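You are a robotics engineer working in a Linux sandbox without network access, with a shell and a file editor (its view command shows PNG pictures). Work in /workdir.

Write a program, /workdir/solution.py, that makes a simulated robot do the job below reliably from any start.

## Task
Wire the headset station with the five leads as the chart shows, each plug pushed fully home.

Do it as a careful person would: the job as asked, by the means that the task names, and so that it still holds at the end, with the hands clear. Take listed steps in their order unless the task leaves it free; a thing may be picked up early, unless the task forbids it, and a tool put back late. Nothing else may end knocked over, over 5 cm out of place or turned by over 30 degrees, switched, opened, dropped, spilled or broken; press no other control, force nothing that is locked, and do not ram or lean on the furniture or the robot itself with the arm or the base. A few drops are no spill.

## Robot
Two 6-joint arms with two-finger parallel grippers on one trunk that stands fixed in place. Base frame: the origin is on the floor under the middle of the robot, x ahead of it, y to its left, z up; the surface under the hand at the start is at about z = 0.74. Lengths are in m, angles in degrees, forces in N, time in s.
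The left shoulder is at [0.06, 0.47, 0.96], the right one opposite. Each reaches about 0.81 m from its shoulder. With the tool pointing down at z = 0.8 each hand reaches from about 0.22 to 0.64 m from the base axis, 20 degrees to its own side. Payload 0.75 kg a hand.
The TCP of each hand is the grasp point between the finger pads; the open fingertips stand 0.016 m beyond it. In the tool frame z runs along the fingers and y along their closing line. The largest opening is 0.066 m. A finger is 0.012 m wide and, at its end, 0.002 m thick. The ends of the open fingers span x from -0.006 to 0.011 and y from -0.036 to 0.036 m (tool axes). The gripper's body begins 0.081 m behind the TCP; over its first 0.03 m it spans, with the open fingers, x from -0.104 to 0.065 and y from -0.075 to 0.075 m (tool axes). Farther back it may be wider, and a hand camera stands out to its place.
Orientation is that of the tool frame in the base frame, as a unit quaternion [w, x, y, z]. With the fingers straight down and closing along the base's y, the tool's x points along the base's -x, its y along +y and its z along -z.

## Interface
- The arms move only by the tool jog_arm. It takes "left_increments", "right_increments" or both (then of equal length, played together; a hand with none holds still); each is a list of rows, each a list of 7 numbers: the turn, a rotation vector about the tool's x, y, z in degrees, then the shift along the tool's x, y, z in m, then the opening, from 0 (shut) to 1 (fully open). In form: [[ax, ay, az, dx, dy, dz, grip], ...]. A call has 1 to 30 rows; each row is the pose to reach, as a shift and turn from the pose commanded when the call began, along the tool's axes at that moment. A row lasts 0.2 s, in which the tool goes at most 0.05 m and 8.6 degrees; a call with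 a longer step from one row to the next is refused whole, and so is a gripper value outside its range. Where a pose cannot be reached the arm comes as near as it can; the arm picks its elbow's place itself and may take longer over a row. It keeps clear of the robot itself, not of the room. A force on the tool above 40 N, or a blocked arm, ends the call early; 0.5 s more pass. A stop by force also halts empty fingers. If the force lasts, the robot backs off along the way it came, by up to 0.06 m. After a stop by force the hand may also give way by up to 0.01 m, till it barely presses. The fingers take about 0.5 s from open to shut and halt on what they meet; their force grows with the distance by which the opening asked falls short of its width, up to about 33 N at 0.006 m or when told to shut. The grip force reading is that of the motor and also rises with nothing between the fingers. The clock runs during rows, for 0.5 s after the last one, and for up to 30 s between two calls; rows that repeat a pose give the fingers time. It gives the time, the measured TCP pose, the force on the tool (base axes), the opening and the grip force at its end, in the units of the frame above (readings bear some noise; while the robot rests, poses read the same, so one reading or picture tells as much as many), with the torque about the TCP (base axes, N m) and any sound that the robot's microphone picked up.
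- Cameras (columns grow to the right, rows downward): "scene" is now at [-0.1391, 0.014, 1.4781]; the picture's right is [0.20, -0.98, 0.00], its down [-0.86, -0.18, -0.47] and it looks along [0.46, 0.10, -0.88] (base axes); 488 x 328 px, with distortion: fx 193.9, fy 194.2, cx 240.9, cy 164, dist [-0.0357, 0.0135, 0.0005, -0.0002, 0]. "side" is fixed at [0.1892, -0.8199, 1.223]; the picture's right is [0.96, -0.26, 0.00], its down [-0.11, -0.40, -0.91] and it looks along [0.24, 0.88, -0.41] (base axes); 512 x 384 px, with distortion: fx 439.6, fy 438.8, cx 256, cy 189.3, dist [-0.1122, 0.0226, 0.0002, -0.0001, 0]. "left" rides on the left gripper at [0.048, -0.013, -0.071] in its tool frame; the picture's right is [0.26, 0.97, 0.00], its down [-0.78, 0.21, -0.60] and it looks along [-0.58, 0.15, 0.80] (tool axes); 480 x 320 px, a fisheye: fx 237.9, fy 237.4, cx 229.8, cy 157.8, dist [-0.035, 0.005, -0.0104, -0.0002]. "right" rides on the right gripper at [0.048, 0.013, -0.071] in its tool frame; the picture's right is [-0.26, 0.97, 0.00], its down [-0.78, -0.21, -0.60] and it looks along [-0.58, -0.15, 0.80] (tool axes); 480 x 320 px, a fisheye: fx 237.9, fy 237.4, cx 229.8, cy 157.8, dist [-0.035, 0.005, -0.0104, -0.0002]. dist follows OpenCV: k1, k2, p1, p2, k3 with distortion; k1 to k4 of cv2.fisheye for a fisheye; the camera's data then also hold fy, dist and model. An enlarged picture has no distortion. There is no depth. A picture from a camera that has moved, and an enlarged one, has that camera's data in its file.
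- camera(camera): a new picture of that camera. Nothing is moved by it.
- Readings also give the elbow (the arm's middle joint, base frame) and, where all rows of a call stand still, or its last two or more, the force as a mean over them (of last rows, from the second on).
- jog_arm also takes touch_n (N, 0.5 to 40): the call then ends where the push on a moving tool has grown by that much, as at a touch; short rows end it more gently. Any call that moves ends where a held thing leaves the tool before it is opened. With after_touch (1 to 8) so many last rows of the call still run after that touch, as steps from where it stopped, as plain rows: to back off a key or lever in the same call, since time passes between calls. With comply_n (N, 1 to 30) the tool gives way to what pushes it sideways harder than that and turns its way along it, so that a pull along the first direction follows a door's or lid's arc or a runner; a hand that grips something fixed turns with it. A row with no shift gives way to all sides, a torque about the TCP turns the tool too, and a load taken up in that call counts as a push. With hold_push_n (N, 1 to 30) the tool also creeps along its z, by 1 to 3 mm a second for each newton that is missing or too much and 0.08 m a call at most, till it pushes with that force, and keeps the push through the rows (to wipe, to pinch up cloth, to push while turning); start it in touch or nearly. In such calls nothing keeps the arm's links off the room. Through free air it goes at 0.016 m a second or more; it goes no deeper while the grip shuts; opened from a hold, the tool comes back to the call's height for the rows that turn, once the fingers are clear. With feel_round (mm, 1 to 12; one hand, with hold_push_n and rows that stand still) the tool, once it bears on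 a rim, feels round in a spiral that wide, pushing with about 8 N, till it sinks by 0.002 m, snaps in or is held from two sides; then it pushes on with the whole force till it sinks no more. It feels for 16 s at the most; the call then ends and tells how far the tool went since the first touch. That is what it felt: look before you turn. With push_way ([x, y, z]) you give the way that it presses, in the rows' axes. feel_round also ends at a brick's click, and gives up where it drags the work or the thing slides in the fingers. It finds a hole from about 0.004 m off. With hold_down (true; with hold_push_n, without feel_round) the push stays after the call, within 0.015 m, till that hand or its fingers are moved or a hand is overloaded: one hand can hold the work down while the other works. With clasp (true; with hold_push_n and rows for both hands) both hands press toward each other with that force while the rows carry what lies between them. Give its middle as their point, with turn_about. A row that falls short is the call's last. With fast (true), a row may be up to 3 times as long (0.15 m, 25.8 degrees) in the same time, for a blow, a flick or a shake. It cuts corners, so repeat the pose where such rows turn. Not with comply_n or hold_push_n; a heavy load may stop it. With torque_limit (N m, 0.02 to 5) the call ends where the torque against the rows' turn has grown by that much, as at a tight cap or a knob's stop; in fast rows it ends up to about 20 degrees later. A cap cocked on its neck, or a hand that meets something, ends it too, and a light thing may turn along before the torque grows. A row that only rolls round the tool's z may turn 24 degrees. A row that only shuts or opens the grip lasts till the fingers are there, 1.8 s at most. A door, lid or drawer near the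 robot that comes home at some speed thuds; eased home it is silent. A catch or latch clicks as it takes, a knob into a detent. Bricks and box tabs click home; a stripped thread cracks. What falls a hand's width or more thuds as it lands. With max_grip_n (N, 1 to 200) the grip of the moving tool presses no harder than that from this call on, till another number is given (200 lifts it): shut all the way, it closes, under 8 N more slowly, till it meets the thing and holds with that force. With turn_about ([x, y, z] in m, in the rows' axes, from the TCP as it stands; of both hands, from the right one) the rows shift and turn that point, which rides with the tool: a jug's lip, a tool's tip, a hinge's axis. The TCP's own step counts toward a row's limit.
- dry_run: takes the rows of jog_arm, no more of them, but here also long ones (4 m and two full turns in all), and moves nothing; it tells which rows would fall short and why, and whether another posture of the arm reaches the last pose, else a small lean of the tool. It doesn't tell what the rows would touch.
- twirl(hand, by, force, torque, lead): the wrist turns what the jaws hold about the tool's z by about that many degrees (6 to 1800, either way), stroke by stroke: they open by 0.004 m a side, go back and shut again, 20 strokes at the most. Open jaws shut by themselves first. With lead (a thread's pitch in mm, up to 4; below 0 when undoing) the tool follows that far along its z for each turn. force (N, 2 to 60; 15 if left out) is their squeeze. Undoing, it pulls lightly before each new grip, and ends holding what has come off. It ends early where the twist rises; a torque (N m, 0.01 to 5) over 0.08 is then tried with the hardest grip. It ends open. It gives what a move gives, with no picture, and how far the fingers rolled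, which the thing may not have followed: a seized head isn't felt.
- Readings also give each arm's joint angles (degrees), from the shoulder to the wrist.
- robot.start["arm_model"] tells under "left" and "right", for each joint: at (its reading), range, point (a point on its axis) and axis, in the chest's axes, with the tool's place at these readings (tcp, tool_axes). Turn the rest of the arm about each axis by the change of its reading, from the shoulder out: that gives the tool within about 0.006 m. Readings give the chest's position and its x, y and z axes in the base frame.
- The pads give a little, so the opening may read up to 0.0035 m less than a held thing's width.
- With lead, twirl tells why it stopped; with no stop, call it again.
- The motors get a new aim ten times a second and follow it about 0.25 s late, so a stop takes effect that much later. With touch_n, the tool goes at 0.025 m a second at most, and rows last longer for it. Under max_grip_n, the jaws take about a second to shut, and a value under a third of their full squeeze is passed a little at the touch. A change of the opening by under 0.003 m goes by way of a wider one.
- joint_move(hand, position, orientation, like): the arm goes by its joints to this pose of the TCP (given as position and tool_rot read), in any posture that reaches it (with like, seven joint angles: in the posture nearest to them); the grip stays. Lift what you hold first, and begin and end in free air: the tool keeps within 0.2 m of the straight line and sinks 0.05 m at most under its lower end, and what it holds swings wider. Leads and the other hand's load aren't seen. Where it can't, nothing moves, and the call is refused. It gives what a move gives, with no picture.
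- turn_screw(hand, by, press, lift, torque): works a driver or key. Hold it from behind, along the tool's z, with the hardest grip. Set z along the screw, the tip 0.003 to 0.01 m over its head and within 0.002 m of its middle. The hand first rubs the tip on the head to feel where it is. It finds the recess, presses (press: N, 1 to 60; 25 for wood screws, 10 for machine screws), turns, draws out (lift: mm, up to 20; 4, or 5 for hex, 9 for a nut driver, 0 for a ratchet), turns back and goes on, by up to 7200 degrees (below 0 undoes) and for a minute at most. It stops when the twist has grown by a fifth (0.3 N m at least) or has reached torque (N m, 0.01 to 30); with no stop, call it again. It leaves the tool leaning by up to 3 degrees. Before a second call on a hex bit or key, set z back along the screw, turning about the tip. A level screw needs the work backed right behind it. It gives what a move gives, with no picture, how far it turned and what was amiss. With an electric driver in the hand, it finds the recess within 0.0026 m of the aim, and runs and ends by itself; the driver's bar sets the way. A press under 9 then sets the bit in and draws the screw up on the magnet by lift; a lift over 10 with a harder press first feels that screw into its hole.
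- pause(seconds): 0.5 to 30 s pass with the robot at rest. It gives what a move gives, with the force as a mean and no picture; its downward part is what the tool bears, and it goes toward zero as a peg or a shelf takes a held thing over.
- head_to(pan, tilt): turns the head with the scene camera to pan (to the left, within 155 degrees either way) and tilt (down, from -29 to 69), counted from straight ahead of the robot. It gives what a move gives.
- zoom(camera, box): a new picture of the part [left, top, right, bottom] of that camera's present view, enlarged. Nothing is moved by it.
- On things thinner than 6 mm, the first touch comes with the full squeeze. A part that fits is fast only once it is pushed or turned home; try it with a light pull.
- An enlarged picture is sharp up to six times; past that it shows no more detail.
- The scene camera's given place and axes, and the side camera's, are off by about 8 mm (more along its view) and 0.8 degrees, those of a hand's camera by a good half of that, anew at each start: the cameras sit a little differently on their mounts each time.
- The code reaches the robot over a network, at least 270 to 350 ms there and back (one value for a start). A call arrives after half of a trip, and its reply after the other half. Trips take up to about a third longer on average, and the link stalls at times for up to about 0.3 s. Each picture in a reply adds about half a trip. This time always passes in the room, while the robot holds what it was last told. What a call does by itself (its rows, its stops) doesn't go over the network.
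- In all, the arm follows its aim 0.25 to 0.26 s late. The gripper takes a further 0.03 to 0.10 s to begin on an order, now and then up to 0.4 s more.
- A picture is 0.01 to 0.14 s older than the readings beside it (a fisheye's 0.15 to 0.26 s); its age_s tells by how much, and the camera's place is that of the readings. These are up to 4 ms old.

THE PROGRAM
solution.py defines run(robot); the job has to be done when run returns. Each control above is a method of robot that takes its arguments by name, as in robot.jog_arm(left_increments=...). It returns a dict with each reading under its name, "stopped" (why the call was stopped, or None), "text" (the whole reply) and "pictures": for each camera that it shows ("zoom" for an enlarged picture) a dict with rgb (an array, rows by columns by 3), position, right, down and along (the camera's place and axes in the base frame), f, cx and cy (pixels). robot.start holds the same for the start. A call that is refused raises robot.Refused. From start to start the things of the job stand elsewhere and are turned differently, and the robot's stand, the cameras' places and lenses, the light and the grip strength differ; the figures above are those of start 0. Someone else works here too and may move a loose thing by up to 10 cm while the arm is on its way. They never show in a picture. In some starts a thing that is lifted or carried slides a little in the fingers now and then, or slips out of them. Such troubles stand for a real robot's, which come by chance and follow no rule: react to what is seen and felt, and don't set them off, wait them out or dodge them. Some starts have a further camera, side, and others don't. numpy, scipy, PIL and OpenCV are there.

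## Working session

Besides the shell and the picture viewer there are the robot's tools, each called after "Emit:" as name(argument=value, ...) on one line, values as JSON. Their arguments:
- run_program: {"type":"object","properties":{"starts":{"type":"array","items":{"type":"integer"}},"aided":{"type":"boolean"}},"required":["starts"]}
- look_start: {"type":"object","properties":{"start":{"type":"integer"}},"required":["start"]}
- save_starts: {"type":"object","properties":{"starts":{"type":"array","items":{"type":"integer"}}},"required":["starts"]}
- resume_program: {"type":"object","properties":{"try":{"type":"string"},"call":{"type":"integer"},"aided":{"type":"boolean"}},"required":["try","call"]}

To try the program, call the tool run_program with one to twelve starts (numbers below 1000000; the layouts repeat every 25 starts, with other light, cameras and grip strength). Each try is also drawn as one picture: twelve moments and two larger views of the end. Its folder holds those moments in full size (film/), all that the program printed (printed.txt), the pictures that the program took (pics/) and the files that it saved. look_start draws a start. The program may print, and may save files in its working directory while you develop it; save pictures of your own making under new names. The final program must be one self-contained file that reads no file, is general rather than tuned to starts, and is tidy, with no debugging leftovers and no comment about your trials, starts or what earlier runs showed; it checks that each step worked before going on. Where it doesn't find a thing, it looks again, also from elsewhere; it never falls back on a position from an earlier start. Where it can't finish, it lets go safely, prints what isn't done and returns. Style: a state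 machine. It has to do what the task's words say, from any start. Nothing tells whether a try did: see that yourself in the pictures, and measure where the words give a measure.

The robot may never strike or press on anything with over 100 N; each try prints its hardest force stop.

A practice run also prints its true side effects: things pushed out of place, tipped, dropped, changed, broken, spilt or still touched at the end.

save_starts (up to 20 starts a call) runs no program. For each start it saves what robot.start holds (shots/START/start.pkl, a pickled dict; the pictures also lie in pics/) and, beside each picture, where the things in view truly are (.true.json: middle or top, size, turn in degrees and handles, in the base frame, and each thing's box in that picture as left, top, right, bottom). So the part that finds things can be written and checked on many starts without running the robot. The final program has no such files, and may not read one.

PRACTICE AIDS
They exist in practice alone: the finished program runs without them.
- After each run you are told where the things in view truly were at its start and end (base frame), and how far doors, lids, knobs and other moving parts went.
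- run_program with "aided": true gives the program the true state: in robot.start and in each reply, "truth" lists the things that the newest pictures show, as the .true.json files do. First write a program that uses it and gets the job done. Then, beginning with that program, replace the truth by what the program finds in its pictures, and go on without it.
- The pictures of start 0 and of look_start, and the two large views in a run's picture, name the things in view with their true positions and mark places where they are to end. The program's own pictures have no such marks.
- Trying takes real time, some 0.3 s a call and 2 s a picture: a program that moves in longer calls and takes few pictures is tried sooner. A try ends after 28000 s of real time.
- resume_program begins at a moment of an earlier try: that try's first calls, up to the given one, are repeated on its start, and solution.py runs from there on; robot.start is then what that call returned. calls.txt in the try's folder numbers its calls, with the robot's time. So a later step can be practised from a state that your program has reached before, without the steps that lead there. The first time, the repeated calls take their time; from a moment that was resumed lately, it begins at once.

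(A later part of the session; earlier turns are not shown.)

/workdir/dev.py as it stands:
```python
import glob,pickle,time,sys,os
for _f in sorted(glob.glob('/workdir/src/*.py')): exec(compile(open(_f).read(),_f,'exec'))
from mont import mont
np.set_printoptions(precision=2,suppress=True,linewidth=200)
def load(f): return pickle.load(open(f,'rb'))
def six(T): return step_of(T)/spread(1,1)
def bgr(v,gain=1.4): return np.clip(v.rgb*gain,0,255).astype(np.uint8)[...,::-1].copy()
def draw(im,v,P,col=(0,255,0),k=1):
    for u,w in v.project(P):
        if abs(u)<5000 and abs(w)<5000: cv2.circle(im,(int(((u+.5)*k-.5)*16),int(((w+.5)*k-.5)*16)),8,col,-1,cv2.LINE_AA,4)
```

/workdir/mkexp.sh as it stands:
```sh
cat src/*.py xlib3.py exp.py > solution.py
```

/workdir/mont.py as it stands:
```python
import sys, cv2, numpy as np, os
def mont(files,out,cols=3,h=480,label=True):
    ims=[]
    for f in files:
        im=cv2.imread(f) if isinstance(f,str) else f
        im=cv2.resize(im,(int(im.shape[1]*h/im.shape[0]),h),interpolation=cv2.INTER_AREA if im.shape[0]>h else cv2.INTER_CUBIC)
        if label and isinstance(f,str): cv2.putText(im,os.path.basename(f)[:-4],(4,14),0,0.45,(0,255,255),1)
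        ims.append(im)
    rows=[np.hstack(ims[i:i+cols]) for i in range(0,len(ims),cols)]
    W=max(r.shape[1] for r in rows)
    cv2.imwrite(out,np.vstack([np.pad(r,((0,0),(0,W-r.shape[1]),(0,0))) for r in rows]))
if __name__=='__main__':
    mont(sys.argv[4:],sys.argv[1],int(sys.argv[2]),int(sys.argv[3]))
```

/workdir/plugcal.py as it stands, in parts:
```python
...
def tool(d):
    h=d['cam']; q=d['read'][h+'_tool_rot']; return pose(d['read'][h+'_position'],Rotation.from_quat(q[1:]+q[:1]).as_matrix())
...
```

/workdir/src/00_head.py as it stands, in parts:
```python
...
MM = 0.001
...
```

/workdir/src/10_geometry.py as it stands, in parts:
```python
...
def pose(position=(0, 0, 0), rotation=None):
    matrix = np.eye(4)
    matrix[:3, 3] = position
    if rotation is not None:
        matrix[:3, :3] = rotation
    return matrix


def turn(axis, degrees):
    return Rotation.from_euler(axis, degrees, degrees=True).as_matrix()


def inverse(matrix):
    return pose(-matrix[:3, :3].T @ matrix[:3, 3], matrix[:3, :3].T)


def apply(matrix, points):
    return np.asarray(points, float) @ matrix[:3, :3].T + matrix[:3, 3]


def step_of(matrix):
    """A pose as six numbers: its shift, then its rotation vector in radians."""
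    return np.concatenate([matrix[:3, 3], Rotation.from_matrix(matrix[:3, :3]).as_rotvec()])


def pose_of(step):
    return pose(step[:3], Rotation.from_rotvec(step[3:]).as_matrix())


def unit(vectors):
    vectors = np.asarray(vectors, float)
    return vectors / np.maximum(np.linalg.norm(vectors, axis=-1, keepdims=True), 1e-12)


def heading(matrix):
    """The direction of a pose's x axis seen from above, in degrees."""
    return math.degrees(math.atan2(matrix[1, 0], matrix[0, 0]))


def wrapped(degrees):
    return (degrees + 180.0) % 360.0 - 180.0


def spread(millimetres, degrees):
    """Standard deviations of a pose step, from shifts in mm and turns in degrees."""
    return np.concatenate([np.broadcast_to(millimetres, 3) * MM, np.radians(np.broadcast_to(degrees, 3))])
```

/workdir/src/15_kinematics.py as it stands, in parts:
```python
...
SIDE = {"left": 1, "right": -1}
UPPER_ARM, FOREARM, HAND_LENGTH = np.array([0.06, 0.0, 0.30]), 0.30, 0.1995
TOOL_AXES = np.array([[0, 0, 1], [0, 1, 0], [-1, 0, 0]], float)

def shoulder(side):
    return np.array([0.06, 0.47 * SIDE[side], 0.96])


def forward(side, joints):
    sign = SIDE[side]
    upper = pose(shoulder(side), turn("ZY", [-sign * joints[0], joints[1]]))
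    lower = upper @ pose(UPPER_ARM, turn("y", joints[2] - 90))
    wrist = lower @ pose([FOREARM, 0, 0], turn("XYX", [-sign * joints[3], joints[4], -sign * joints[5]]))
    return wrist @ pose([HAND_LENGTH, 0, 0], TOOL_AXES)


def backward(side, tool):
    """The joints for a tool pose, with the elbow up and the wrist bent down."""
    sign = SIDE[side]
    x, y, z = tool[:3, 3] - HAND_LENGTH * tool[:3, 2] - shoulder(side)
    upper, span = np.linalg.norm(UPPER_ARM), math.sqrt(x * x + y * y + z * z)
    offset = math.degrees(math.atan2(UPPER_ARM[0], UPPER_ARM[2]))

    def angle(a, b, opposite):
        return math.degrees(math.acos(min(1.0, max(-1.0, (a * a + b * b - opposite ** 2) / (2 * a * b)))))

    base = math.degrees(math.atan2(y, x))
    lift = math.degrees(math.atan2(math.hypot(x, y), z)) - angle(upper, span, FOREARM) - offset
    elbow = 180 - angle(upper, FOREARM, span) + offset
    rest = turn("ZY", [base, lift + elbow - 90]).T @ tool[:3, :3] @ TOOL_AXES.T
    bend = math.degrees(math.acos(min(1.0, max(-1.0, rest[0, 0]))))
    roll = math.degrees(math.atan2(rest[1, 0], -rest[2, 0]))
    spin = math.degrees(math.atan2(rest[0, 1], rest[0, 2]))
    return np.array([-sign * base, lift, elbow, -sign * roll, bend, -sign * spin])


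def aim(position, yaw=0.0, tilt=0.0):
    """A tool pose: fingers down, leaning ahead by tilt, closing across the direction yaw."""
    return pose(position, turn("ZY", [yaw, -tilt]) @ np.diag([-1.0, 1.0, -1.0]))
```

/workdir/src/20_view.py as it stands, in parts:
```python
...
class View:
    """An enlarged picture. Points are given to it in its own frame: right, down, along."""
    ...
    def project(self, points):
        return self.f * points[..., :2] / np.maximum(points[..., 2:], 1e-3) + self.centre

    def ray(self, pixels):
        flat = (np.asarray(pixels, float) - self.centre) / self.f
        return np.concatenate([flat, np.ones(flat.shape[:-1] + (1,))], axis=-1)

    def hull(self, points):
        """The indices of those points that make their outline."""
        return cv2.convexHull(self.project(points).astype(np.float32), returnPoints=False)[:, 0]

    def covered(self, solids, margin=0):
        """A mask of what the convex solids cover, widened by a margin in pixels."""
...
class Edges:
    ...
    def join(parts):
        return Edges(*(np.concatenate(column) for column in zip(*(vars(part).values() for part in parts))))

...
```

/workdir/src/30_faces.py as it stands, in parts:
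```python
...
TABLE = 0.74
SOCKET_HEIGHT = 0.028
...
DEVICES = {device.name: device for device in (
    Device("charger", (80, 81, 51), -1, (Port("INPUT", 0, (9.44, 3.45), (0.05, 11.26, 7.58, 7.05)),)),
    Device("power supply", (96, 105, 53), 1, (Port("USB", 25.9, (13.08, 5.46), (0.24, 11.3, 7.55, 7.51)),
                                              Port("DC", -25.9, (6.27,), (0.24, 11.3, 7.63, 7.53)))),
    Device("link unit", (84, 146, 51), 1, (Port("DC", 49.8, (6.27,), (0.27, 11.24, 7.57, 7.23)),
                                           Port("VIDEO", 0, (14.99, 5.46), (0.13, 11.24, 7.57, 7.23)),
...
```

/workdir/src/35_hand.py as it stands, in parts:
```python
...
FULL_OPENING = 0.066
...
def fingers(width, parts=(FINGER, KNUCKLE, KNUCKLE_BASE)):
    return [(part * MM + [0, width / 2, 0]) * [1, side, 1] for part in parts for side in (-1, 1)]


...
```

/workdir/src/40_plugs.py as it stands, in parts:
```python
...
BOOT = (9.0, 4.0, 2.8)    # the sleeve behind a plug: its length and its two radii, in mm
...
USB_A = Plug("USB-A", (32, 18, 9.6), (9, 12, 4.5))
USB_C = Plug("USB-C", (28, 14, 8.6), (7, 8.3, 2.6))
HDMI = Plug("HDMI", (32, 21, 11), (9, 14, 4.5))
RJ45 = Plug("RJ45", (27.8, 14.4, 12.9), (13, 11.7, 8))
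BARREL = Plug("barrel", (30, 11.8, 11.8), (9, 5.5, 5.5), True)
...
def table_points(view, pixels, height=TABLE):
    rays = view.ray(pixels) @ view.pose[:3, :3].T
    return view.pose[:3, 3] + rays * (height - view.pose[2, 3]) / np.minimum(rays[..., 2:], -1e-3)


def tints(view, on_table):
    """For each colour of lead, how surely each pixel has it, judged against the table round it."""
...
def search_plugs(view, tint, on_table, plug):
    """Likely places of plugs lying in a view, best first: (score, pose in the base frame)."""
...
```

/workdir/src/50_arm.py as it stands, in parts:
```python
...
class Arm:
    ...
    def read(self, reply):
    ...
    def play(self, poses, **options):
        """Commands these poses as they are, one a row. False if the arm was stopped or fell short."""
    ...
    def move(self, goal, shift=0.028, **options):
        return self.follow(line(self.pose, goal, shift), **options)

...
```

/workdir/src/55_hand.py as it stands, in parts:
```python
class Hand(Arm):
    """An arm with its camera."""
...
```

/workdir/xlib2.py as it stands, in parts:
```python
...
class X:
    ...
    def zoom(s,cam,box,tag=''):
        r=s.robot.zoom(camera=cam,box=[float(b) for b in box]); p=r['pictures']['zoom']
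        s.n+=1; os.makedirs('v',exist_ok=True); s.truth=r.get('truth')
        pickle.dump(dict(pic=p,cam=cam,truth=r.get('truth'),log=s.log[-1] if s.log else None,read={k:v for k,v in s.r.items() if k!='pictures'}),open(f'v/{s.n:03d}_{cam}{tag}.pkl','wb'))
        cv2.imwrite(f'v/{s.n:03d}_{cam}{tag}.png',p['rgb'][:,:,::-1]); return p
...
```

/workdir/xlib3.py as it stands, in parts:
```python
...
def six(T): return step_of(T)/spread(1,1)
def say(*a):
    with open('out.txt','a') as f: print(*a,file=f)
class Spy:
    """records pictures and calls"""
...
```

```bash
cd /workdir; cat > tmp/t2.py <<'EOF'
exec(open('/workdir/dev.py').read())
ROW={'charger':0.311,'power supply':0.173,'link unit':0,'mini computer':-0.194,'router':-0.359}
def case(device):
    d,w,h=device.size
    return np.array(list(itertools.product((0,d*MM),(-w/2*MM,w/2*MM),(-SOCKET_HEIGHT,h*MM-SOCKET_HEIGHT))))
def grid(v): 
    vv,uu=np.mgrid[:v.height,:v.width]; return np.stack([uu,vv],-1)
def link_pixel(view):
    P=table_points(view,grid(view),TABLE+0.025)
    near=(abs(P[...,0]-0.57)<0.17)&(abs(P[...,1])<0.45)
    logs=np.log(view.smooth+6); blue=logs[...,2]-logs[...,0]; blue-=np.median(blue[near])
    m=cv2.morphologyEx(((blue>0.35)&near).astype(np.uint8),cv2.MORPH_CLOSE,np.ones((3,3)))
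    k=int(view.f*0.012)|1
    m=cv2.morphologyEx(m,cv2.MORPH_OPEN,np.ones((k,k)))
    cs,_=cv2.findContours(m,cv2.RETR_EXTERNAL,cv2.CHAIN_APPROX_SIMPLE)
    h=cv2.convexHull(max(cs,key=cv2.contourArea)); M=cv2.moments(h)
    return np.array([M['m10'],M['m01']])/M['m00'],M['m00']/view.f**2
KIND={'white':(USB_C,USB_A),'red':(BARREL,),'black':(HDMI,),'blue':(USB_A,),'yellow':(RJ45,)}
ims=[]
for s in range(12):
    D=[load(f) for f in sorted(glob.glob(f'runs/012_start{s}/v/00[345]*.pkl'))]
    w=View(D[0]['pic']); px,area=link_pixel(w); c=table_points(w,px,TABLE+0.025); L=c-[0.042,0,-0.003]
    print('start',s,L*1000,area*1000)
    for d in D[1:]:
        v=View(d['pic']); P=table_points(v,grid(v))
        dev=v.covered([apply(inverse(v.pose)@pose(L+[0,y,0]),case(DEVICES[n])) for n,y in ROW.items()],2)
        on=(P[...,0]>0.27)&(P[...,0]<L[0]+0.01)&(abs(P[...,1])<0.55)&(dev==0)
        t0=time.time(); T=tints(v,on); im=cv2.resize(bgr(v,1.2),None,fx=2,fy=2)
        for col,ks in KIND.items():
            for k in ks:
                c=search_plugs(v,T[col],on,k); o=[]
                for sc,p in c[:4]:
                    if sc<0.3: continue
                    tr=[t for t in d['truth'] if t['name']==col+' plug']; m=apply(p,[(k.tip[0]-BOOT[0]-k.body[0])/2*MM,0,0])
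                    t=min(tr,key=lambda t:np.linalg.norm(m-t['centre'])) if tr else None
                    o.append('%.2f'%sc+('' if t is None else '(%d,%d,%d,w%d)'%(*((m-t['centre'])[:2]/MM),wrapped(heading(p)-t['yaw']-90),t['size'][0]/MM)))
                if o: print('   ',col,k.name,*o)
        #print(time.time()-t0)
EOF
python3 tmp/t2.py
```

```text
start 0 [576.96 -18.77 768.  ] 15.890814724633968
    white USB-C 1.00(25,-6,-3,w14) 0.35(146,279,-163,w14)
    white USB-A 0.91(23,-6,-3,w14)
    black HDMI 0.78(77,66,68,w21) 0.76(77,54,-132,w21) 0.76(91,127,52,w21) 0.75(92,-18,-108,w21)
    blue USB-A 1.00(24,-3,2,w18) 0.99(25,-4,2,w18)
    white USB-C 1.00(25,-6,-3,w14) 0.91(27,-8,1,w18) 0.37(44,-38,-71,w18) 0.31(40,-86,129,w18)
    white USB-A 1.00(23,-8,1,w18) 0.92(24,-5,-3,w14) 0.35(46,-34,-71,w18)
    red barrel 1.00(22,-13,-2,w12) 1.00(21,-12,-2,w12)
    black HDMI 0.73(79,27,84,w21) 0.70(-2,4,-12,w21) 0.70(90,-209,-100,w21) 0.69(90,-16,-108,w21)
    yellow RJ45 0.98(19,-10,1,w14) 0.97(20,-7,1,w14)
start 1 [535.51 141.45 768.  ] 15.028254992372506
    white USB-C 0.89(-10,-2,-2,w18) 0.64(-6,-3,-2,w14) 0.33(-67,-87,-178,w18) 0.32(-78,-52,-113,w18)
    white USB-A 0.80(-15,0,-2,w18) 0.47(0,-1,5,w14)
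    black HDMI 0.97(-13,-4,-1,w21) 0.87(35,-56,-105,w21) 0.84(-12,-3,-1,w21) 0.84(33,-104,111,w21)
    blue USB-A 0.98(-9,-5,-3,w18) 0.98(-9,-6,-3,w18)
    yellow RJ45 0.97(-10,-2,1,w14) 0.95(-12,-1,1,w14) 0.85(-140,-48,81,w14)
    white USB-C 0.71(-16,3,174,w18) 0.34(-68,-91,-154,w18) 0.33(-80,-45,-154,w18)
    white USB-A 0.71(-18,5,166,w18)
    red barrel 0.99(-8,0,2,w12) 0.98(-8,0,2,w12)
    black HDMI 0.82(34,-151,127,w21) 0.75(34,-343,-80,w21) 0.74(34,-265,103,w21) 0.72(34,-331,-89,w21)
    yellow RJ45 0.96(-11,0,1,w14) 0.96(-10,-2,1,w14)
start 2 [550.01 -50.29 768.  ] 15.269500770182574
    white USB-C 0.79(0,9,-2,w14)
    white USB-A 0.71(2,7,-2,w14)
    black HDMI 0.94(-2,6,-3,w21) 0.94(-2,7,-1,w21) 0.81(-7,428,-179,w21) 0.81(-24,428,165,w21)
    blue USB-A 1.00(0,7,3,w18) 0.98(0,9,3,w18)
    white USB-C 0.99(2,9,-2,w14) 0.95(6,8,0,w18) 0.33(61,-46,152,w18)
    white USB-A 1.00(0,11,0,w18) 0.73(0,9,-2,w14)
    red barrel 1.00(4,8,3,w12) 0.99(2,8,-3,w12)
    black HDMI 0.94(-1,8,-1,w21) 0.76(105,-250,87,w21) 0.76(105,-328,-105,w21) 0.73(107,-12,-107,w21)
    yellow RJ45 0.98(-1,9,5,w14) 0.97(0,9,-1,w14)
start 3 [482.92  92.28 768.  ] 16.562224960220554
    white USB-C 1.00(-10,-1,1,w14) 0.98(-6,0,1,w18)
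    white USB-A 1.00(-12,0,1,w18) 0.77(-13,-2,1,w14)
    black HDMI 0.88(-13,-4,2,w21) 0.79(-22,-6,-14,w21) 0.77(10,118,-102,w21) 0.76(19,136,114,w21)
    blue USB-A 0.99(-14,-3,4,w18) 0.99(-14,-3,4,w18)
    yellow RJ45 0.98(-15,0,-4,w14) 0.80(-42,7,116,w14)
    white USB-C 0.74(-14,-3,-7,w18) 0.41(99,-621,-7,w18) 0.41(97,-637,-7,w18) 0.38(76,-623,-7,w18)
    white USB-A 0.79(-7,2,1,w18) 0.44(95,-631,-39,w18)
    red barrel 1.00(-13,3,0,w12) 1.00(-13,4,0,w12)
    black HDMI 0.63(31,-34,-70,w21) 0.62(35,-93,-62,w21) 0.61(35,-80,-62,w21) 0.61(48,-162,-38,w21)
    yellow RJ45 0.99(-14,0,-4,w14) 0.97(-17,0,-4,w14)
start 4 [484.5   44.53 768.  ] 16.575933597687357
    black HDMI 0.83(-15,2,-4,w21) 0.83(-15,1,-4,w21) 0.73(66,28,132,w21) 0.72(62,48,124,w21)
    blue USB-A 1.00(-12,2,0,w18) 1.00(-11,1,0,w18)
    white USB-C 1.00(-12,2,1,w14) 0.99(-11,2,1,w18) 0.64(-93,-26,-23,w14) 0.31(-71,-22,145,w18)
    white USB-A 1.00(-13,4,1,w18) 0.81(-12,2,1,w14) 0.60(-81,18,153,w18)
    red barrel 1.00(-13,2,-1,w12) 1.00(-13,2,-1,w12)
    black HDMI 0.72(75,-249,132,w21) 0.70(79,-208,124,w21) 0.69(77,-91,124,w21) 0.68(79,-34,116,w21)
    yellow RJ45 0.99(-13,1,1,w14) 0.99(-14,1,1,w14)
start 5 [488.94  46.19 768.  ] 16.550752290801444
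    white USB-C 0.99(-7,4,1,w14) 0.38(24,391,-103,w14)
    white USB-A 0.74(-8,2,-7,w14) 0.33(44,412,73,w14)
    black HDMI 0.83(-9,2,3,w21) 0.78(27,-134,123,w21) 0.77(27,-86,-77,w21) 0.73(-14,-2,-13,w21)
    blue USB-A 1.00(-12,0,2,w18) 1.00(-14,0,2,w18)
    white USB-C 1.00(-6,4,1,w14) 0.95(-5,6,177,w18) 0.32(-50,3,-87,w18) 0.32(-62,-44,169,w18)
    white USB-A 1.00(-6,5,1,w18) 0.73(-5,8,9,w14) 0.33(-41,9,-127,w18)
    red barrel 0.99(2,3,-2,w12) 0.99(1,3,-2,w12)
    black HDMI 0.75(26,-87,-85,w21) 0.73(30,-311,-85,w21) 0.72(29,-124,-77,w21) 0.67(26,-37,123,w21)
    yellow RJ45 0.99(-3,1,-1,w14) 0.97(-6,1,-1,w14)
start 6 [551.88  88.88 768.  ] 14.486074589236734
    white USB-C 0.99(6,-2,1,w14) 0.95(9,-1,1,w18)
    white USB-A 0.99(6,-1,1,w18) 0.79(5,-3,1,w14)
    black HDMI 0.91(1,-5,-4,w21) 0.90(0,-5,-4,w21) 0.77(71,12,-76,w21) 0.75(71,47,116,w21)
    blue USB-A 0.99(1,-7,3,w18) 0.99(2,-8,3,w18)
    white USB-C 0.99(4,-3,1,w14) 0.95(5,-3,1,w18)
    white USB-A 0.99(4,-3,1,w18) 0.79(5,-3,1,w14)
    red barrel 1.00(5,-3,0,w12) 0.99(3,-4,0,w12)
    black HDMI 0.72(84,-117,124,w21) 0.71(84,-97,-84,w21) 0.69(88,-256,116,w21) 0.69(102,-185,-52,w21)
    yellow RJ45 0.95(3,-4,-2,w14) 0.93(2,-4,-2,w14)
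start 7 [542.08 -75.4  768.  ] 14.549427413449157
    black HDMI 0.84(34,391,-11,w21) 0.80(23,393,-11,w21) 0.80(-76,390,-171,w21) 0.79(-144,392,-179,w21)
    blue USB-A 0.99(-5,-15,2,w18) 0.97(-5,-15,2,w18)
    white USB-C 0.97(-2,-13,1,w18) 0.89(-6,-12,-1,w14) 0.32(-5,-162,169,w18) 0.32(-1,-113,169,w18)
    white USB-A 0.91(-5,-12,1,w18) 0.63(-11,-12,-9,w14)
    red barrel 0.97(-5,-13,3,w12) 0.97(-5,-12,3,w12) 0.86(-17,-16,171,w12)
    black HDMI 0.79(22,-417,137,w21) 0.74(24,-296,97,w21) 0.73(22,-159,-103,w21) 0.70(22,-190,-95,w21)
    yellow RJ45 0.95(-9,-10,4,w14) 0.94(-8,-12,4,w14)
start 8 [566.14  38.24 768.  ] 14.436785461678936
    white USB-C 0.94(15,0,0,w18) 0.89(17,-1,0,w14)
    white USB-A 0.86(15,0,0,w18) 0.63(12,2,8,w14) 0.57(19,-5,-8,w14)
    black HDMI 0.98(9,-1,3,w21) 0.93(10,-2,-5,w21) 0.76(145,51,-117,w21) 0.74(163,-44,131,w21)
    blue USB-A 0.98(14,0,-3,w18) 0.98(17,0,5,w18)
    white USB-C 0.97(16,0,0,w18) 0.35(-87,-190,168,w18) 0.33(-85,-145,-160,w18)
    white USB-A 0.88(16,0,0,w18)
    red barrel 0.98(12,-6,-3,w12) 0.98(11,-7,-3,w12)
    black HDMI 0.76(169,-229,99,w21) 0.74(163,-47,123,w21) 0.71(165,-58,115,w21) 0.68(167,-340,-68,w21)
    yellow RJ45 0.97(10,-3,2,w14) 0.97(9,-3,2,w14)
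start 9 [497.09  49.77 768.  ] 17.13290073909047
    white USB-C 1.00(0,7,-2,w18) 0.99(0,9,-2,w14)
    white USB-A 0.98(0,7,-2,w18) 0.84(-3,7,-2,w14)
    black HDMI 0.84(-5,10,-3,w21) 0.83(-6,9,-3,w21) 0.76(87,-85,125,w21) 0.76(85,-124,-83,w21)
    blue USB-A 1.00(-2,15,3,w18) 0.99(-2,14,3,w18)
    white USB-C 1.00(-2,8,-2,w14) 0.97(-2,7,-2,w18) 0.33(-76,-104,-178,w18) 0.33(-53,-136,118,w18)
    white USB-A 0.99(-2,7,-2,w18) 0.82(-1,8,-2,w14)
    red barrel 1.00(-4,1,2,w12) 1.00(-3,3,2,w12)
    black HDMI 0.77(85,-125,-83,w21) 0.76(86,-88,117,w21) 0.75(90,-256,117,w21) 0.74(107,-201,-43,w21)
    yellow RJ45 0.99(-6,4,5,w14) 0.98(-6,3,5,w14)
start 10 [544.98 -21.27 768.  ] 15.42273970907718
    white USB-C 0.97(-7,-22,135,w14)
    white USB-A 0.95(-7,-21,135,w14)
    black HDMI 0.90(-9,-12,-5,w21) 0.87(-9,-12,3,w21) 0.81(67,19,-60,w21) 0.77(67,65,115,w21)
    blue USB-A 1.00(-7,-9,-3,w18) 1.00(-6,-8,-3,w18)
    white USB-C 0.99(0,-14,-1,w18) 0.96(-2,-12,-1,w14) 0.31(17,-74,-113,w18)
    white USB-A 0.99(-3,-13,-1,w18) 0.69(-1,-9,7,w14)
    red barrel 1.00(-4,-16,-1,w12) 1.00(-5,-16,-1,w12) 0.91(-17,-14,175,w12)
    black HDMI 0.90(-9,-12,3,w21) 0.74(67,9,-69,w21) 0.74(89,-333,-69,w21) 0.74(-8,-11,3,w21)
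    yellow RJ45 0.95(-6,-14,5,w14) 0.94(-4,-16,-3,w14)
start 11 [530.76 -25.43 768.  ] 14.090750549228558
    white USB-C 0.87(-6,-14,-1,w14)
    white USB-A 0.67(-3,-15,-1,w14)
    black HDMI 0.94(-15,-21,3,w21) 0.81(9,-137,59,w21) 0.81(26,52,-133,w21) 0.78(28,93,83,w21)
    blue USB-A 0.99(-14,-21,-1,w18) 0.98(-6,24,-1,w18)
    white USB-C 0.94(-2,-12,0,w18) 0.86(-6,-14,-1,w14)
    white USB-A 0.88(-5,-14,0,w18) 0.65(-3,-15,-1,w14)
    red barrel 0.97(-10,-6,5,w12) 0.96(-11,-8,5,w12)
    black HDMI 0.83(9,-138,59,w21) 0.77(9,-229,-101,w21) 0.71(5,-44,99,w21) 0.70(9,-157,75,w21)
    yellow RJ45 0.94(-13,-12,-1,w14) 0.94(-13,-10,1,w14)
```

```bash
cd /workdir; cat > exp.py <<'EOF'
def run(robot):
    R=Spy(robot); H={h:Hand(R,h) for h in SIDE}; t0=time.time(); log=[]
    for a in H.values():
        G=aim([0.25,0.45*SIDE[a.side],1.0],0,10); x,y,z,w=Rotation.from_matrix(G[:3,:3]).as_quat(); q=backward(a.side,G)
        say('start cmd-meas',six(a.pose))
        r=R.joint_move(hand=a.side,position=list(map(float,G[:3,3])),orientation=[float(k) for k in (w,x,y,z)],like=list(map(float,np.insert(q,2,0))))
        a.read(r); a.command=G.copy(); say(r['clock'],q-a.joints,six(inverse(G)@a.pose))
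        say(R.dry_run(**{a.side+'_increments':[[0,0,0,-0.8,0,0,1]]})['text'])
    for h,x,y,tilt in (('left',0.50,0.42,12),('left',0.38,0.2,15),('left',0.50,0.2,18),('left',0.50,0.0,30),('right',0.50,-0.42,12),('right',0.50,-0.1,24),('right',0.50,0.01,32)):
        a=H[h]; G=aim([x,y,0.835],0,tilt); a.move(G); q=backward(h,G); F=lambda q:forward(h,q)
        amp=np.array([1,2.8,-2,1.5,-1.5,1.5])
        for s in (1,-1):
            a.play([F(q-s*amp)]*3); a.play([F(q-s*amp*k) for k in (.75,.5,.25,0)]+[G]*2); e1=q-a.joints
            say(h,y,s,e1,a.force)
        if y==0: a.move(aim([0.25,0.45,1.0],0,10))
    say(time.time()-t0)
EOF
sh mkexp.sh
```

```text
(no output)
```

Emit:
run_program(starts=[3,14], aided=true)

```text
start 3: the program ran to its end; ended at 83 s after 40 calls; force stops 0; side effects: none; picture: runs/014_start3/film.png
truly, at the start (base frame, m): white lead middle [0.266, 0.097, 0.743]; white plug middle [0.356, 0.147, 0.744], turned -75.0 degrees; white plug middle [0.372, 0.101, 0.745], turned -75.0 degrees; red lead middle [0.295, -0.215, 0.743]; red plug middle [0.387, -0.164, 0.746], turned -74.0 degrees; red plug middle [0.4, -0.21, 0.746], turned -74.0 degrees; black lead middle [0.344, 0.247, 0.743]; black plug middle [0.454, 0.202, 0.745], turned -124.0 degrees; black plug middle [0.427, 0.162, 0.745], turned -124.0 degrees; blue lead middle [0.358, 0.359, 0.743]; blue plug middle [0.463, 0.347, 0.745], turned -110.0 degrees; blue plug middle [0.447, 0.302, 0.745], turned -110.0 degrees; yellow lead middle [0.306, 0.036, 0.745]; yellow plug middle [0.408, 0.01, 0.746], turned -118.0 degrees; yellow plug middle [0.385, -0.033, 0.746], turned -118.0 degrees; wiring chart middle [0.728, 0.001, 0.873], turned -82.0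 degrees
truly, at the end (base frame, m): white lead middle [0.266, 0.097, 0.743]; white plug middle [0.356, 0.147, 0.744], turned -75.0 degrees; white plug middle [0.372, 0.101, 0.745], turned -75.0 degrees; red lead middle [0.295, -0.215, 0.743]; red plug middle [0.387, -0.164, 0.746], turned -74.0 degrees; red plug middle [0.4, -0.21, 0.746], turned -74.0 degrees; black lead middle [0.344, 0.247, 0.743]; black plug middle [0.454, 0.202, 0.745], turned -124.0 degrees; black plug middle [0.427, 0.162, 0.745], turned -124.0 degrees; blue lead middle [0.358, 0.359, 0.743]; blue plug middle [0.463, 0.347, 0.745], turned -110.0 degrees; blue plug middle [0.447, 0.302, 0.745], turned -110.0 degrees; yellow lead middle [0.306, 0.036, 0.745]; yellow plug middle [0.408, 0.01, 0.746], turned -118.0 degrees; yellow plug middle [0.385, -0.033, 0.746], turned -118.0 degrees; wiring chart middle [0.728, 0.001, 0.873], turned -82.0 degrees

start 14: the program ran to its end; ended at 84 s after 40 calls; force stops 0; side effects: none; picture: runs/014_start14/film.png
truly, at the start (base frame, m): white lead middle [0.396, 0.012, 0.742]; white plug middle [0.477, 0.081, 0.744], turned -82.0 degrees; white plug middle [0.487, 0.034, 0.745], turned -82.0 degrees; red lead middle [0.416, -0.309, 0.743]; red plug middle [0.508, -0.258, 0.746], turned -74.0 degrees; red plug middle [0.521, -0.305, 0.746], turned -74.0 degrees; black lead middle [0.276, 0.106, 0.743]; black plug middle [0.393, 0.082, 0.745], turned -113.0 degrees; black plug middle [0.374, 0.038, 0.745], turned -113.0 degrees; blue lead middle [0.286, 0.231, 0.743]; blue plug middle [0.383, 0.27, 0.745], turned -81.0 degrees; blue plug middle [0.391, 0.223, 0.745], turned -81.0 degrees; yellow lead middle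 [0.328, -0.233, 0.743]; yellow plug middle [0.414, -0.171, 0.746], turned -68.0 degrees; yellow plug middle [0.432, -0.216, 0.746], turned -68.0 degrees
truly, at the end (base frame, m): white lead middle [0.396, 0.012, 0.742]; white plug middle [0.477, 0.081, 0.744], turned -82.0 degrees; white plug middle [0.487, 0.034, 0.745], turned -82.0 degrees; red lead middle [0.416, -0.309, 0.743]; red plug middle [0.508, -0.258, 0.746], turned -74.0 degrees; red plug middle [0.521, -0.305, 0.746], turned -74.0 degrees; black lead middle [0.276, 0.106, 0.743]; black plug middle [0.393, 0.082, 0.745], turned -113.0 degrees; black plug middle [0.374, 0.038, 0.745], turned -113.0 degrees; blue lead middle [0.286, 0.231, 0.743]; blue plug middle [0.383, 0.27, 0.745], turned -81.0 degrees; blue plug middle [0.391, 0.223, 0.745], turned -81.0 degrees; yellow lead middle [0.328, -0.233, 0.743]; yellow plug middle [0.414, -0.171, 0.746], turned -68.0 degrees; yellow plug middle [0.432, -0.216, 0.746], turned -68.0 degrees; wiring chart middle [0.796, -0.026, 0.873], turned -90.0 degrees
```

```bash
cd /workdir; cat runs/014_start*/out.txt | cut -c1-330
```

```text
start cmd-meas [ 387.55  156.26  969.78   -0.   -179.37   -0.71]
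2.0 [-0.4  -1.26  0.25  0.04 -0.39 -0.1 ] [ 0.12 -1.26  2.99 -0.15  1.38  0.33]
left hand would fall short: row 1 (row 1: the arm is stretched; short by 0.425 m and 0.0 degrees; no clear posture reaches the last pose from here)
start cmd-meas [ 312.92 -165.74 1052.2     0.27 -179.41    0.64]
4.4 [-0.45 -1.11  0.2  -0.12 -0.37 -0.7 ] [ 0.4   1.92  2.76 -0.01  1.29  0.26]
right hand would fall short: row 1 (row 1: the arm is stretched; short by 0.425 m and 0.0 degrees; no clear posture reaches the last pose from here)
left 0.42 1 [ 0.19 -0.11 -0.83  0.19 -0.35  0.38] [-10.4   1.9   2.1]
left 0.42 -1 [-0.11 -2.25  0.15 -0.11 -0.12 -0.12] [10.8 -1.3 -5.8]
left 0.2 1 [ 0.23  0.11 -0.78 -0.13 -0.53  0.44] [-7.   7.4  3.1]
left 0.2 -1 [ 0.06 -2.23  0.13 -0.25  0.17  0.24] [ 7.4 -6.9 -5.6]
left 0.2 1 [ 0.19 -0.2  -0.75 -0.18 -0.55  0.71] [-9.4  6.8  2.2]
left 0.2 -1 [-0.08 -2.78  0.26 -0.37  0.25  0.11] [10.8 -8.2 -5.6]
left 0.0 1 [ 0.15 -0.52 -0.31  0.06 -0.15  0.3 ] [-1.3  2.8  2.7]
left 0.0 -1 [-0.02 -3.21  0.55 -0.76 -0.2   0.2 ] [ 14.9 -20.   -5.6]
right -0.42 1 [ 0.03 -0.37 -0.47  0.17 -0.43  0.28] [-9.1 -1.5  2. ]
right -0.42 -1 [-0.26 -2.29  0.15  0.18 -0.21 -0.62] [ 8.8  1.7 -5.9]
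right -0.1 1 [ 0.05 -0.49 -0.65  0.14 -0.18 -0.  ] [-8.5 -8.9  2.6]
right -0.1 -1 [-0.2  -2.91  0.14 -0.05  0.   -0.4 ] [ 8.4 10.5 -5.7]
right 0.01 1 [ 0.18 -0.4  -0.76 -0.13 -0.37  0.2 ] [ -7.5 -12.2   2.6]
right 0.01 -1 [-0.08 -2.91 -0.68 -0.45  0.43  0.1 ] [ 4.8  6.  -6. ]
87.86012864112854
start cmd-meas [ 348.63  231.59 1001.91   -0.04 -179.46   -0.89]
1.7 [-0.29 -1.03  0.34 -0.15 -0.52 -0.1 ] [ 0.18 -1.48  1.78  0.03  1.22  0.16]
left hand would fall short: row 1 (row 1: the arm is stretched; short by 0.425 m and 0.0 degrees; no clear posture reaches the last pose from here)
start cmd-meas [ 347.71  -65.66 1005.59    0.27 -179.52    1.08]
4.6 [-0.18 -1.17  0.35 -0.24 -0.57  0.  ] [ 0.32  1.38  2.22 -0.07  1.42 -0.13]
right hand would fall short: row 1 (row 1: the arm is stretched; short by 0.425 m and 0.0 degrees; no clear posture reaches the last pose from here)
left 0.42 1 [ 0.12 -0.11 -0.83  0.17 -0.45  0.28] [-9.1  2.7  2. ]
left 0.42 -1 [-0.24 -2.15  0.04 -0.12  0.37 -0.32] [ 9.8 -2.5 -5. ]
left 0.2 1 [ 0.06 -0.19 -0.54 -0.16 -0.55  0.14] [-6.   7.7  2.1]
left 0.2 -1 [-0.22 -2.04  0.1  -0.25  0.25 -0.26] [ 7.8 -7.4 -4.8]
left 0.2 1 [ 0.33 -0.34 -0.72 -0.16 -0.35  0.31] [-8.7  7.2  3.3]
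left 0.2 -1 [ 0.02 -2.61  0.08 -0.47 -0.03  0.41] [ 8.5 -5.6 -4.5]
left 0.0 1 [ 0.14 -0.44 -0.7  -0.04 -0.44  0.1 ] [-8.6 12.2  1.8]
left 0.0 -1 [-0.69 -1.98  0.01 -0.35  0.59 -0.7 ] [  7.6 -15.3  -1.4]
right -0.42 1 [ 0.09 -0.21 -0.76  0.29 -0.31  0.38] [-9.  -1.8  2.9]
right -0.42 -1 [-0.18 -2.29  0.31 -0.03 -0.23 -0.42] [10.6  1.2 -5.7]
right -0.1 1 [ 0.05 -0.65 -0.22  0.04 -0.84  0.3 ] [-9.2 -9.9  1.6]
right -0.1 -1 [-0.42 -2.16  0.03 -0.26  0.42 -0.3 ] [ 6.7  8.1 -3.4]
right 0.01 1 [ 0.1  -0.53 -0.63 -0.02  0.03 -0.2 ] [-0.7 -0.9  2.8]
right 0.01 -1 [-0.52 -2.44 -0.07 -0.43  0.69 -0.1 ] [ 9.7 17.5 -2.8]
88.50857186317444
```

```bash
cd /workdir
python3 - <<'EOF'
import re
p='/workdir/src/10_geometry.py'; s=open(p).read()
s=s.replace('''def turn(axis, degrees):
    return Rotation.from_euler(axis, degrees, degrees=True).as_matrix()
''','''def turn(axes, *degrees):
    """A rotation about the named axes, each turned along with those before it."""
    matrix = np.eye(3)
    for axis, angle in zip(axes, degrees):
        cos, sin = math.cos(math.radians(angle)), math.sin(math.radians(angle))
        a, b = {"x": (1, 2), "y": (2, 0), "z": (0, 1)}[axis]
        single = np.eye(3)
        single[a, a], single[a, b], single[b, a], single[b, b] = cos, -sin, sin, cos
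        matrix = matrix @ single
    return matrix
''')
s=s.replace('''def wrapped(degrees):''','''def levelled(matrix):
    return pose(matrix[:3, 3], turn("z", heading(matrix)))


def distance(one, other):
    return float(np.linalg.norm(one[:3, 3] - other[:3, 3]))


def box(xs, ys, zs):
    return np.array(list(itertools.product(xs, ys, zs)), float)


def wrapped(degrees):''')
open(p,'w').write(s)
p='/workdir/src/15_kinematics.py'; s=open(p).read()
s=s.replace('turn("ZY", [-sign * joints[0], joints[1]])','turn("zy", -sign * joints[0], joints[1])').replace('turn("XYX", [-sign * joints[3], joints[4], -sign * joints[5]])','turn("xyx", -sign * joints[3], joints[4], -sign * joints[5])').replace('turn("ZY", [base, lift + elbow - 90])','turn("zy", base, lift + elbow - 90)').replace('turn("ZY", [yaw, -tilt])','turn("zy", yaw, -tilt)')
s=s.replace('''TOOL_AXES = np''','''LOWEST, HIGHEST = np.array([-120, -60, 25, -150, 9, -170]), np.array([120, 69.5, 165, 150, 122, 170])
EASY_ROOM = np.array([20, 16, 20, 80, 24, 30])
TOOL_AXES = np''')
s=s.replace('''def aim(position''','''def strain(side, tool):
    """0 for an easy posture; it grows near a joint's limit or a straight wrist, and is infinite beyond."""
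    joints = backward(side, tool)
    room = np.minimum(joints - LOWEST, HIGHEST - joints)
    return float(np.sum(np.clip(1 - room / EASY_ROOM, 0, 1) ** 2)) if room.min() > 0 else math.inf


def jacobian(side, joints):
    """How the TCP shifts (m) and turns (rad) in the base frame, per degree of each joint."""
    here, columns = forward(side, joints), []
    for change in np.eye(6) * 0.01:
        there = forward(side, joints + change)
        columns.append(step_of(pose(there[:3, 3] - here[:3, 3], there[:3, :3] @ here[:3, :3].T)) / 0.01)
    return np.array(columns).T


def line(start, end, shift=0.03, degrees=6.0):
    """Poses from start, left out, to end, in steps no longer than those given."""
    whole = step_of(inverse(start) @ end)
    count = math.ceil(max(np.linalg.norm(whole[:3]) / shift, math.degrees(np.linalg.norm(whole[3:])) / degrees, 1))
    return [start @ pose_of(whole * k / count) for k in range(1, count + 1)]


def sweep(side, start, end, shift):
    """Like a line, but the tool turns as the joints take it: the wrist neither straightens nor wraps."""
    first, last = backward(side, start), backward(side, end)
    count = math.ceil(max(distance(start, end) / shift, np.abs(last - first).max() / 7.5, 1))
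    return [pose(start[:3, 3] + share * (end - start)[:3, 3], forward(side, first + share * (last - first))[:3, :3])
            for share in np.arange(1, count + 1) / count]


def aim(position''')
open(p,'w').write(s)
p='/workdir/src/20_view.py'; s=open(p).read()
s=s.replace('''    def hull(self, points):''','''    def pixels_of(self, points):
        """Where points of the base frame appear."""
        return self.project(apply(inverse(self.pose), points))

    def on_level(self, height, pixels=None):
        """The points of the base frame that pixels show on a level plane; by default, of all pixels."""
        if pixels is None:
            pixels = np.stack(np.meshgrid(np.arange(self.width), np.arange(self.height)), axis=-1)
        rays = self.ray(pixels) @ self.pose[:3, :3].T
        return self.pose[:3, 3] + rays * (height - self.pose[2, 3]) / np.minimum(rays[..., 2:], -1e-3)

    def hull(self, points):''')
open(p,'w').write(s)
EOF
cat > src/50_arm.py <<'EOF'
# ---------------------------------------------------------------------------------------------
# Moving an arm whose joints are soft and stick
# ---------------------------------------------------------------------------------------------

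ROW_SHIFT, ROW_TURN = 0.048, 8.3
LAG_DOUBT = np.array([0.07, 0.3, 0.16, 0.08, 0.12, 0.1])      # degrees


def usual_lag(side, joints):
    """By how many degrees each joint trails its command: while its angle falls, and while it rises."""
    reach = np.linalg.norm((apply(forward(side, joints), [0, 0, -HAND_LENGTH]) - shoulder(side))[:2])
    return np.array([[-0.15, -5.2 * reach, -0.7, -0.18, -0.42, -0.28],
                     [0.15, 0.55 - 1.75 * reach, 0.15, 0.18, 0.15, 0.28]])


class Arm:
    """One arm. It learns how its joints trail their commands, and commands them ahead by that much."""

    def __init__(self, robot, side):
        self.robot, self.side = robot, side
        self.slant = np.eye(3)                # how the tool is truly turned against its reading
        self.extra_lag = np.zeros((2, 6))
        self.lag_doubt = np.diag(np.tile(LAG_DOUBT, 2) ** 2)
        self.heard = ""
        self.read(robot.start)
        self.command = self.reading.copy()
        self.opening = min(self.width, FULL_OPENING)

    @property
    def pose(self):
        return pose(self.reading[:3, 3], self.slant @ self.reading[:3, :3])

    def read(self, reply):
        joints = np.delete(np.array(reply[self.side + "_joint angles"], float), 2)
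        slope = jacobian(self.side, joints)[:3]
        gain = slope.T @ np.linalg.inv(slope @ slope.T + np.eye(3) * (0.1 * MM / 0.05) ** 2)
        self.joints = joints + gain @ (reply[self.side + "_position"] - forward(self.side, joints)[:3, 3])
        self.reading = forward(self.side, self.joints)
        self.width = reply[self.side + "_width"]
        self.heard += " ".join(part for part in reply["text"].splitlines() if "heard" in part)

    def swing_to(self, goal):
        """Goes by the joints through free air. After it the commanded pose is known exactly."""
        x, y, z, w = Rotation.from_matrix(goal[:3, :3]).as_quat().tolist()
        reply = self.robot.joint_move(hand=self.side, position=goal[:3, 3].tolist(), orientation=[w, x, y, z],
                                      like=np.insert(backward(self.side, goal), 2, 0).tolist())
        self.read(reply)
        self.command = self.reading.copy() if reply["stopped"] else goal

    def play(self, poses):
        """Commands these poses as they are, one a row. False if the arm was stopped or fell short."""
        rows = [row for last, goal in zip([self.command] + poses, poses) for row in line(last, goal, ROW_SHIFT, ROW_TURN)]
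        for first in range(0, len(rows), 30):
            part = rows[first:first + 30]
            steps = [step_of(inverse(self.command) @ goal) for goal in part]
            grip = float(self.opening / FULL_OPENING)
            increments = [[*np.degrees(step[3:]).tolist(), *step[:3].tolist(), grip] for step in steps]
            reply = self.robot.jog_arm(**{self.side + "_increments": increments})
            self.read(reply)
            self.command = part[-1]
            if reply["stopped"] or "out of reach" in reply["text"]:
                self.command = self.reading.copy()
                return False
        return True

    def lag(self, joints, ways):
        """The lag of joints that fall (-1), rest (0) or rise (1)."""
        falling, rising = usual_lag(self.side, joints) + self.extra_lag
        return (falling + rising + ways * (rising - falling)) / 2

    def follow(self, path, free=True):
        """Takes the tool itself through these poses and leaves it at ease. Free: it is to touch nothing."""
        joints = [backward(self.side, pose(goal[:3, 3], self.slant.T @ goal[:3, :3])) for goal in path]
        joints = np.unwrap([self.joints] + joints, period=360, axis=0)
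        steps = np.diff(joints, axis=0)
        ways = np.sign(steps) * (np.abs(steps) * len(path) > 0.03)
        aims = [there + self.lag(there, way) for there, way in zip(joints, [ways[0], *ways])]
        aims += [aims[-1]] * 2 + [joints[-1] + self.lag(joints[-1], 0)]
        done = self.play([forward(self.side, angles) for angles in aims])
        travel = min(np.abs(steps[:, :3]).sum(axis=0).max() / 20, 1.0)
        self.lag_doubt += np.diag(np.tile(LAG_DOUBT, 2) * (0.12 + 0.5 * travel)) ** 2
        if done and free:
            self.learn(joints[-1] - self.joints, ways[-1] * (ways[-1] * steps[-5:].sum(axis=0) > 0.06))
        return done

    def learn(self, short, ways):
        seen = np.hstack([np.diag(ways < 0), np.diag(ways > 0)]).astype(float)
        blur = np.linalg.pinv(jacobian(self.side, self.joints)) * spread(0.25, 0.05)
        noise = blur @ blur.T + np.diag(np.where(ways == 0, 2.0, 0.03) ** 2)
        gain = self.lag_doubt @ seen.T @ np.linalg.inv(seen @ self.lag_doubt @ seen.T + noise)
        self.extra_lag += np.clip((gain @ short).reshape(2, 6), -2.5 * LAG_DOUBT, 2.5 * LAG_DOUBT)
        self.extra_lag = np.clip(self.extra_lag, -4 * LAG_DOUBT, 4 * LAG_DOUBT)
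        self.lag_doubt -= gain @ seen @ self.lag_doubt

    def move(self, goal, shift=0.02, free=True):
        return self.follow(line(self.pose, goal, shift), free)

    def travel(self, goal, height, shift=0.035):
        """Goes up to a height, across, and down to the goal. True if it came near."""
        def raised(tool):
            return pose([0, 0, max(height - tool[2, 3], 0)]) @ tool

        for _ in range(3):
            up, over = raised(self.pose), raised(goal)
            path = line(self.pose, up) + [up] if distance(self.pose, up) > 4 * MM else []
            path += sweep(self.side, up, over, shift)
            path += [over] + line(over, goal, 0.015) if distance(over, goal) > 4 * MM else []
            self.follow(path)
            if distance(self.pose, goal) < 12 * MM:
                return True
        return False

    def grip(self, opening, rows=3):
        self.opening = min(max(opening, 0.0), FULL_OPENING)
        return self.play([self.command] * rows)


EOF
cat > src/55_cameras.py <<'EOF'
# ---------------------------------------------------------------------------------------------
# The cameras: on each hand, and on the head
# ---------------------------------------------------------------------------------------------

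def enlarge(robot, camera, point, size):
    """A view round a point of a camera's own frame, so many pixels of its whole picture wide."""
    lens = robot.start["pictures"][camera]
    off_axis = math.atan2(math.hypot(*point[:2]), point[2])
    height, width = lens["rgb"].shape[:2]
    if camera in SIDE:
        radius, shape = off_axis * np.polyval([*lens["dist"][::-1], 1], off_axis ** 2), np.array([1, 1])
    else:
        radius = math.tan(off_axis) * np.polyval([*lens["dist"][1::-1], 1], math.tan(off_axis) ** 2)
        shape = np.array([1, height / width])
    half = shape * size / 2
    middle = np.clip([lens["cx"], lens["cy"]] + lens["f"] * radius * unit(point[:2]), half, [width, height] - half)
    return View(robot.zoom(camera=camera, box=[*(middle - half).tolist(), *(middle + half).tolist()])["pictures"]["zoom"])


class Hand(Arm):
    """An arm with its camera."""

    def __init__(self, robot, side):
        super().__init__(robot, side)
        self.mount = inverse(self.pose) @ View(robot.start["pictures"][side]).pose
        self.slant_doubt, self.slant_joints = np.full(2, math.radians(3) ** 2), self.joints

    def look(self, point, size):
        """A view round a point of the base frame, with the fingers marked as hiding it."""
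        view = enlarge(self.robot, self.side, apply(inverse(self.pose @ self.mount), point), size)
        view.pose = self.pose @ self.mount
        view.hidden = view.covered([apply(inverse(self.mount), part) for part in fingers(self.width)], view.f / 80)
        return view

    def set_upright(self, fit):
        """Corrects the slant by a fit of something that stands upright, and returns that thing's pose."""
        up = (self.pose @ self.mount @ fit.pose)[:3, 2]
        self.slant_doubt += (0.04 * np.radians(np.abs(self.joints - self.slant_joints).max())) ** 2
        gain = self.slant_doubt / (self.slant_doubt + fit.sigma[3:5] ** 2 + math.radians(0.5) ** 2)
        self.slant = Rotation.from_rotvec([gain[0] * up[1], -gain[1] * up[0], 0]).as_matrix() @ self.slant
        self.slant_doubt, self.slant_joints = self.slant_doubt * (1 - gain), self.joints
        return self.pose @ self.mount @ fit.pose


class Head:
    """The scene camera, turned to the table."""

    def __init__(self, robot):
        self.robot = robot
        robot.head_to(pan=0, tilt=48)
        self.wide = enlarge(robot, "scene", [0, 0, 1], 300)
        self.pose = self.wide.pose

    def look(self, point, breadth):
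        """A view round a point of the base frame that spans about that breadth there."""
        seen = apply(inverse(self.pose), point)
        view = enlarge(self.robot, "scene", seen, self.robot.start["pictures"]["scene"]["f"] * breadth / seen[2])
        view.pose = self.pose
        return view

    def align(self, believed, measured):
        """Turns the camera's pose so that what seemed to lie at one point lies at the other."""
        eye = self.pose[:3, 3]
        swing = Rotation.from_rotvec(np.cross(unit(believed - eye), unit(measured - eye)))
        self.pose = pose(eye, swing.as_matrix() @ self.pose[:3, :3])


EOF
rm src/55_hand.py; python3 - <<'EOF'
exec(open('/workdir/dev.py').read())
s=load('/workdir/shots/0/start.pkl'); print(s.keys()); print(s['text'][:300] if 'text' in s else None)
q=np.array([43.3,19,81.6,0.1,80.3,43.3]); print(forward('left',q)[:3,3], backward('left',forward('left',q)))
t=time.time()
for i in range(1000): strain('left',aim([0.5,0.2,0.8],0,20))
print(time.time()-t)
EOF
```

```text
dict_keys(['stopped', 'text', 'clock', 'left_position', 'left_tool_rot', 'left_wrist_force', 'left_moment', 'left_width', 'left_grasp_force', 'left_joint angles', 'left_elbow', 'right_position', 'right_tool_rot', 'right_wrist_force', 'right_moment', 'right_width', 'right_grasp_force', 'right_joint angles', 'right_elbow', 'chest position', 'chest axes', 'head pan, tilt', 'pictures', 'arm_model'])
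clock: 0.0
left_position: [0.3844, 0.1642, 0.9697]
left_tool_rot: [-0.005, 0.0, 1.0, 0.004]
left_wrist_force: [0.4, 0.6, -0.8]
left_moment: [-0.04, -0.03, -0.02]
left_width: 0.0659
left_grasp_force: 0.1
left_joint angles: [43.3, 19.0, 0.0, 81.6, 0.1, 80.3, 43.3]
left_elbow: [0.1721, 0.365, 1.224]
ri
[0.38 0.16 0.97] [43.3 19.  81.6  0.1 80.3 43.3]
0.033233642578125
```

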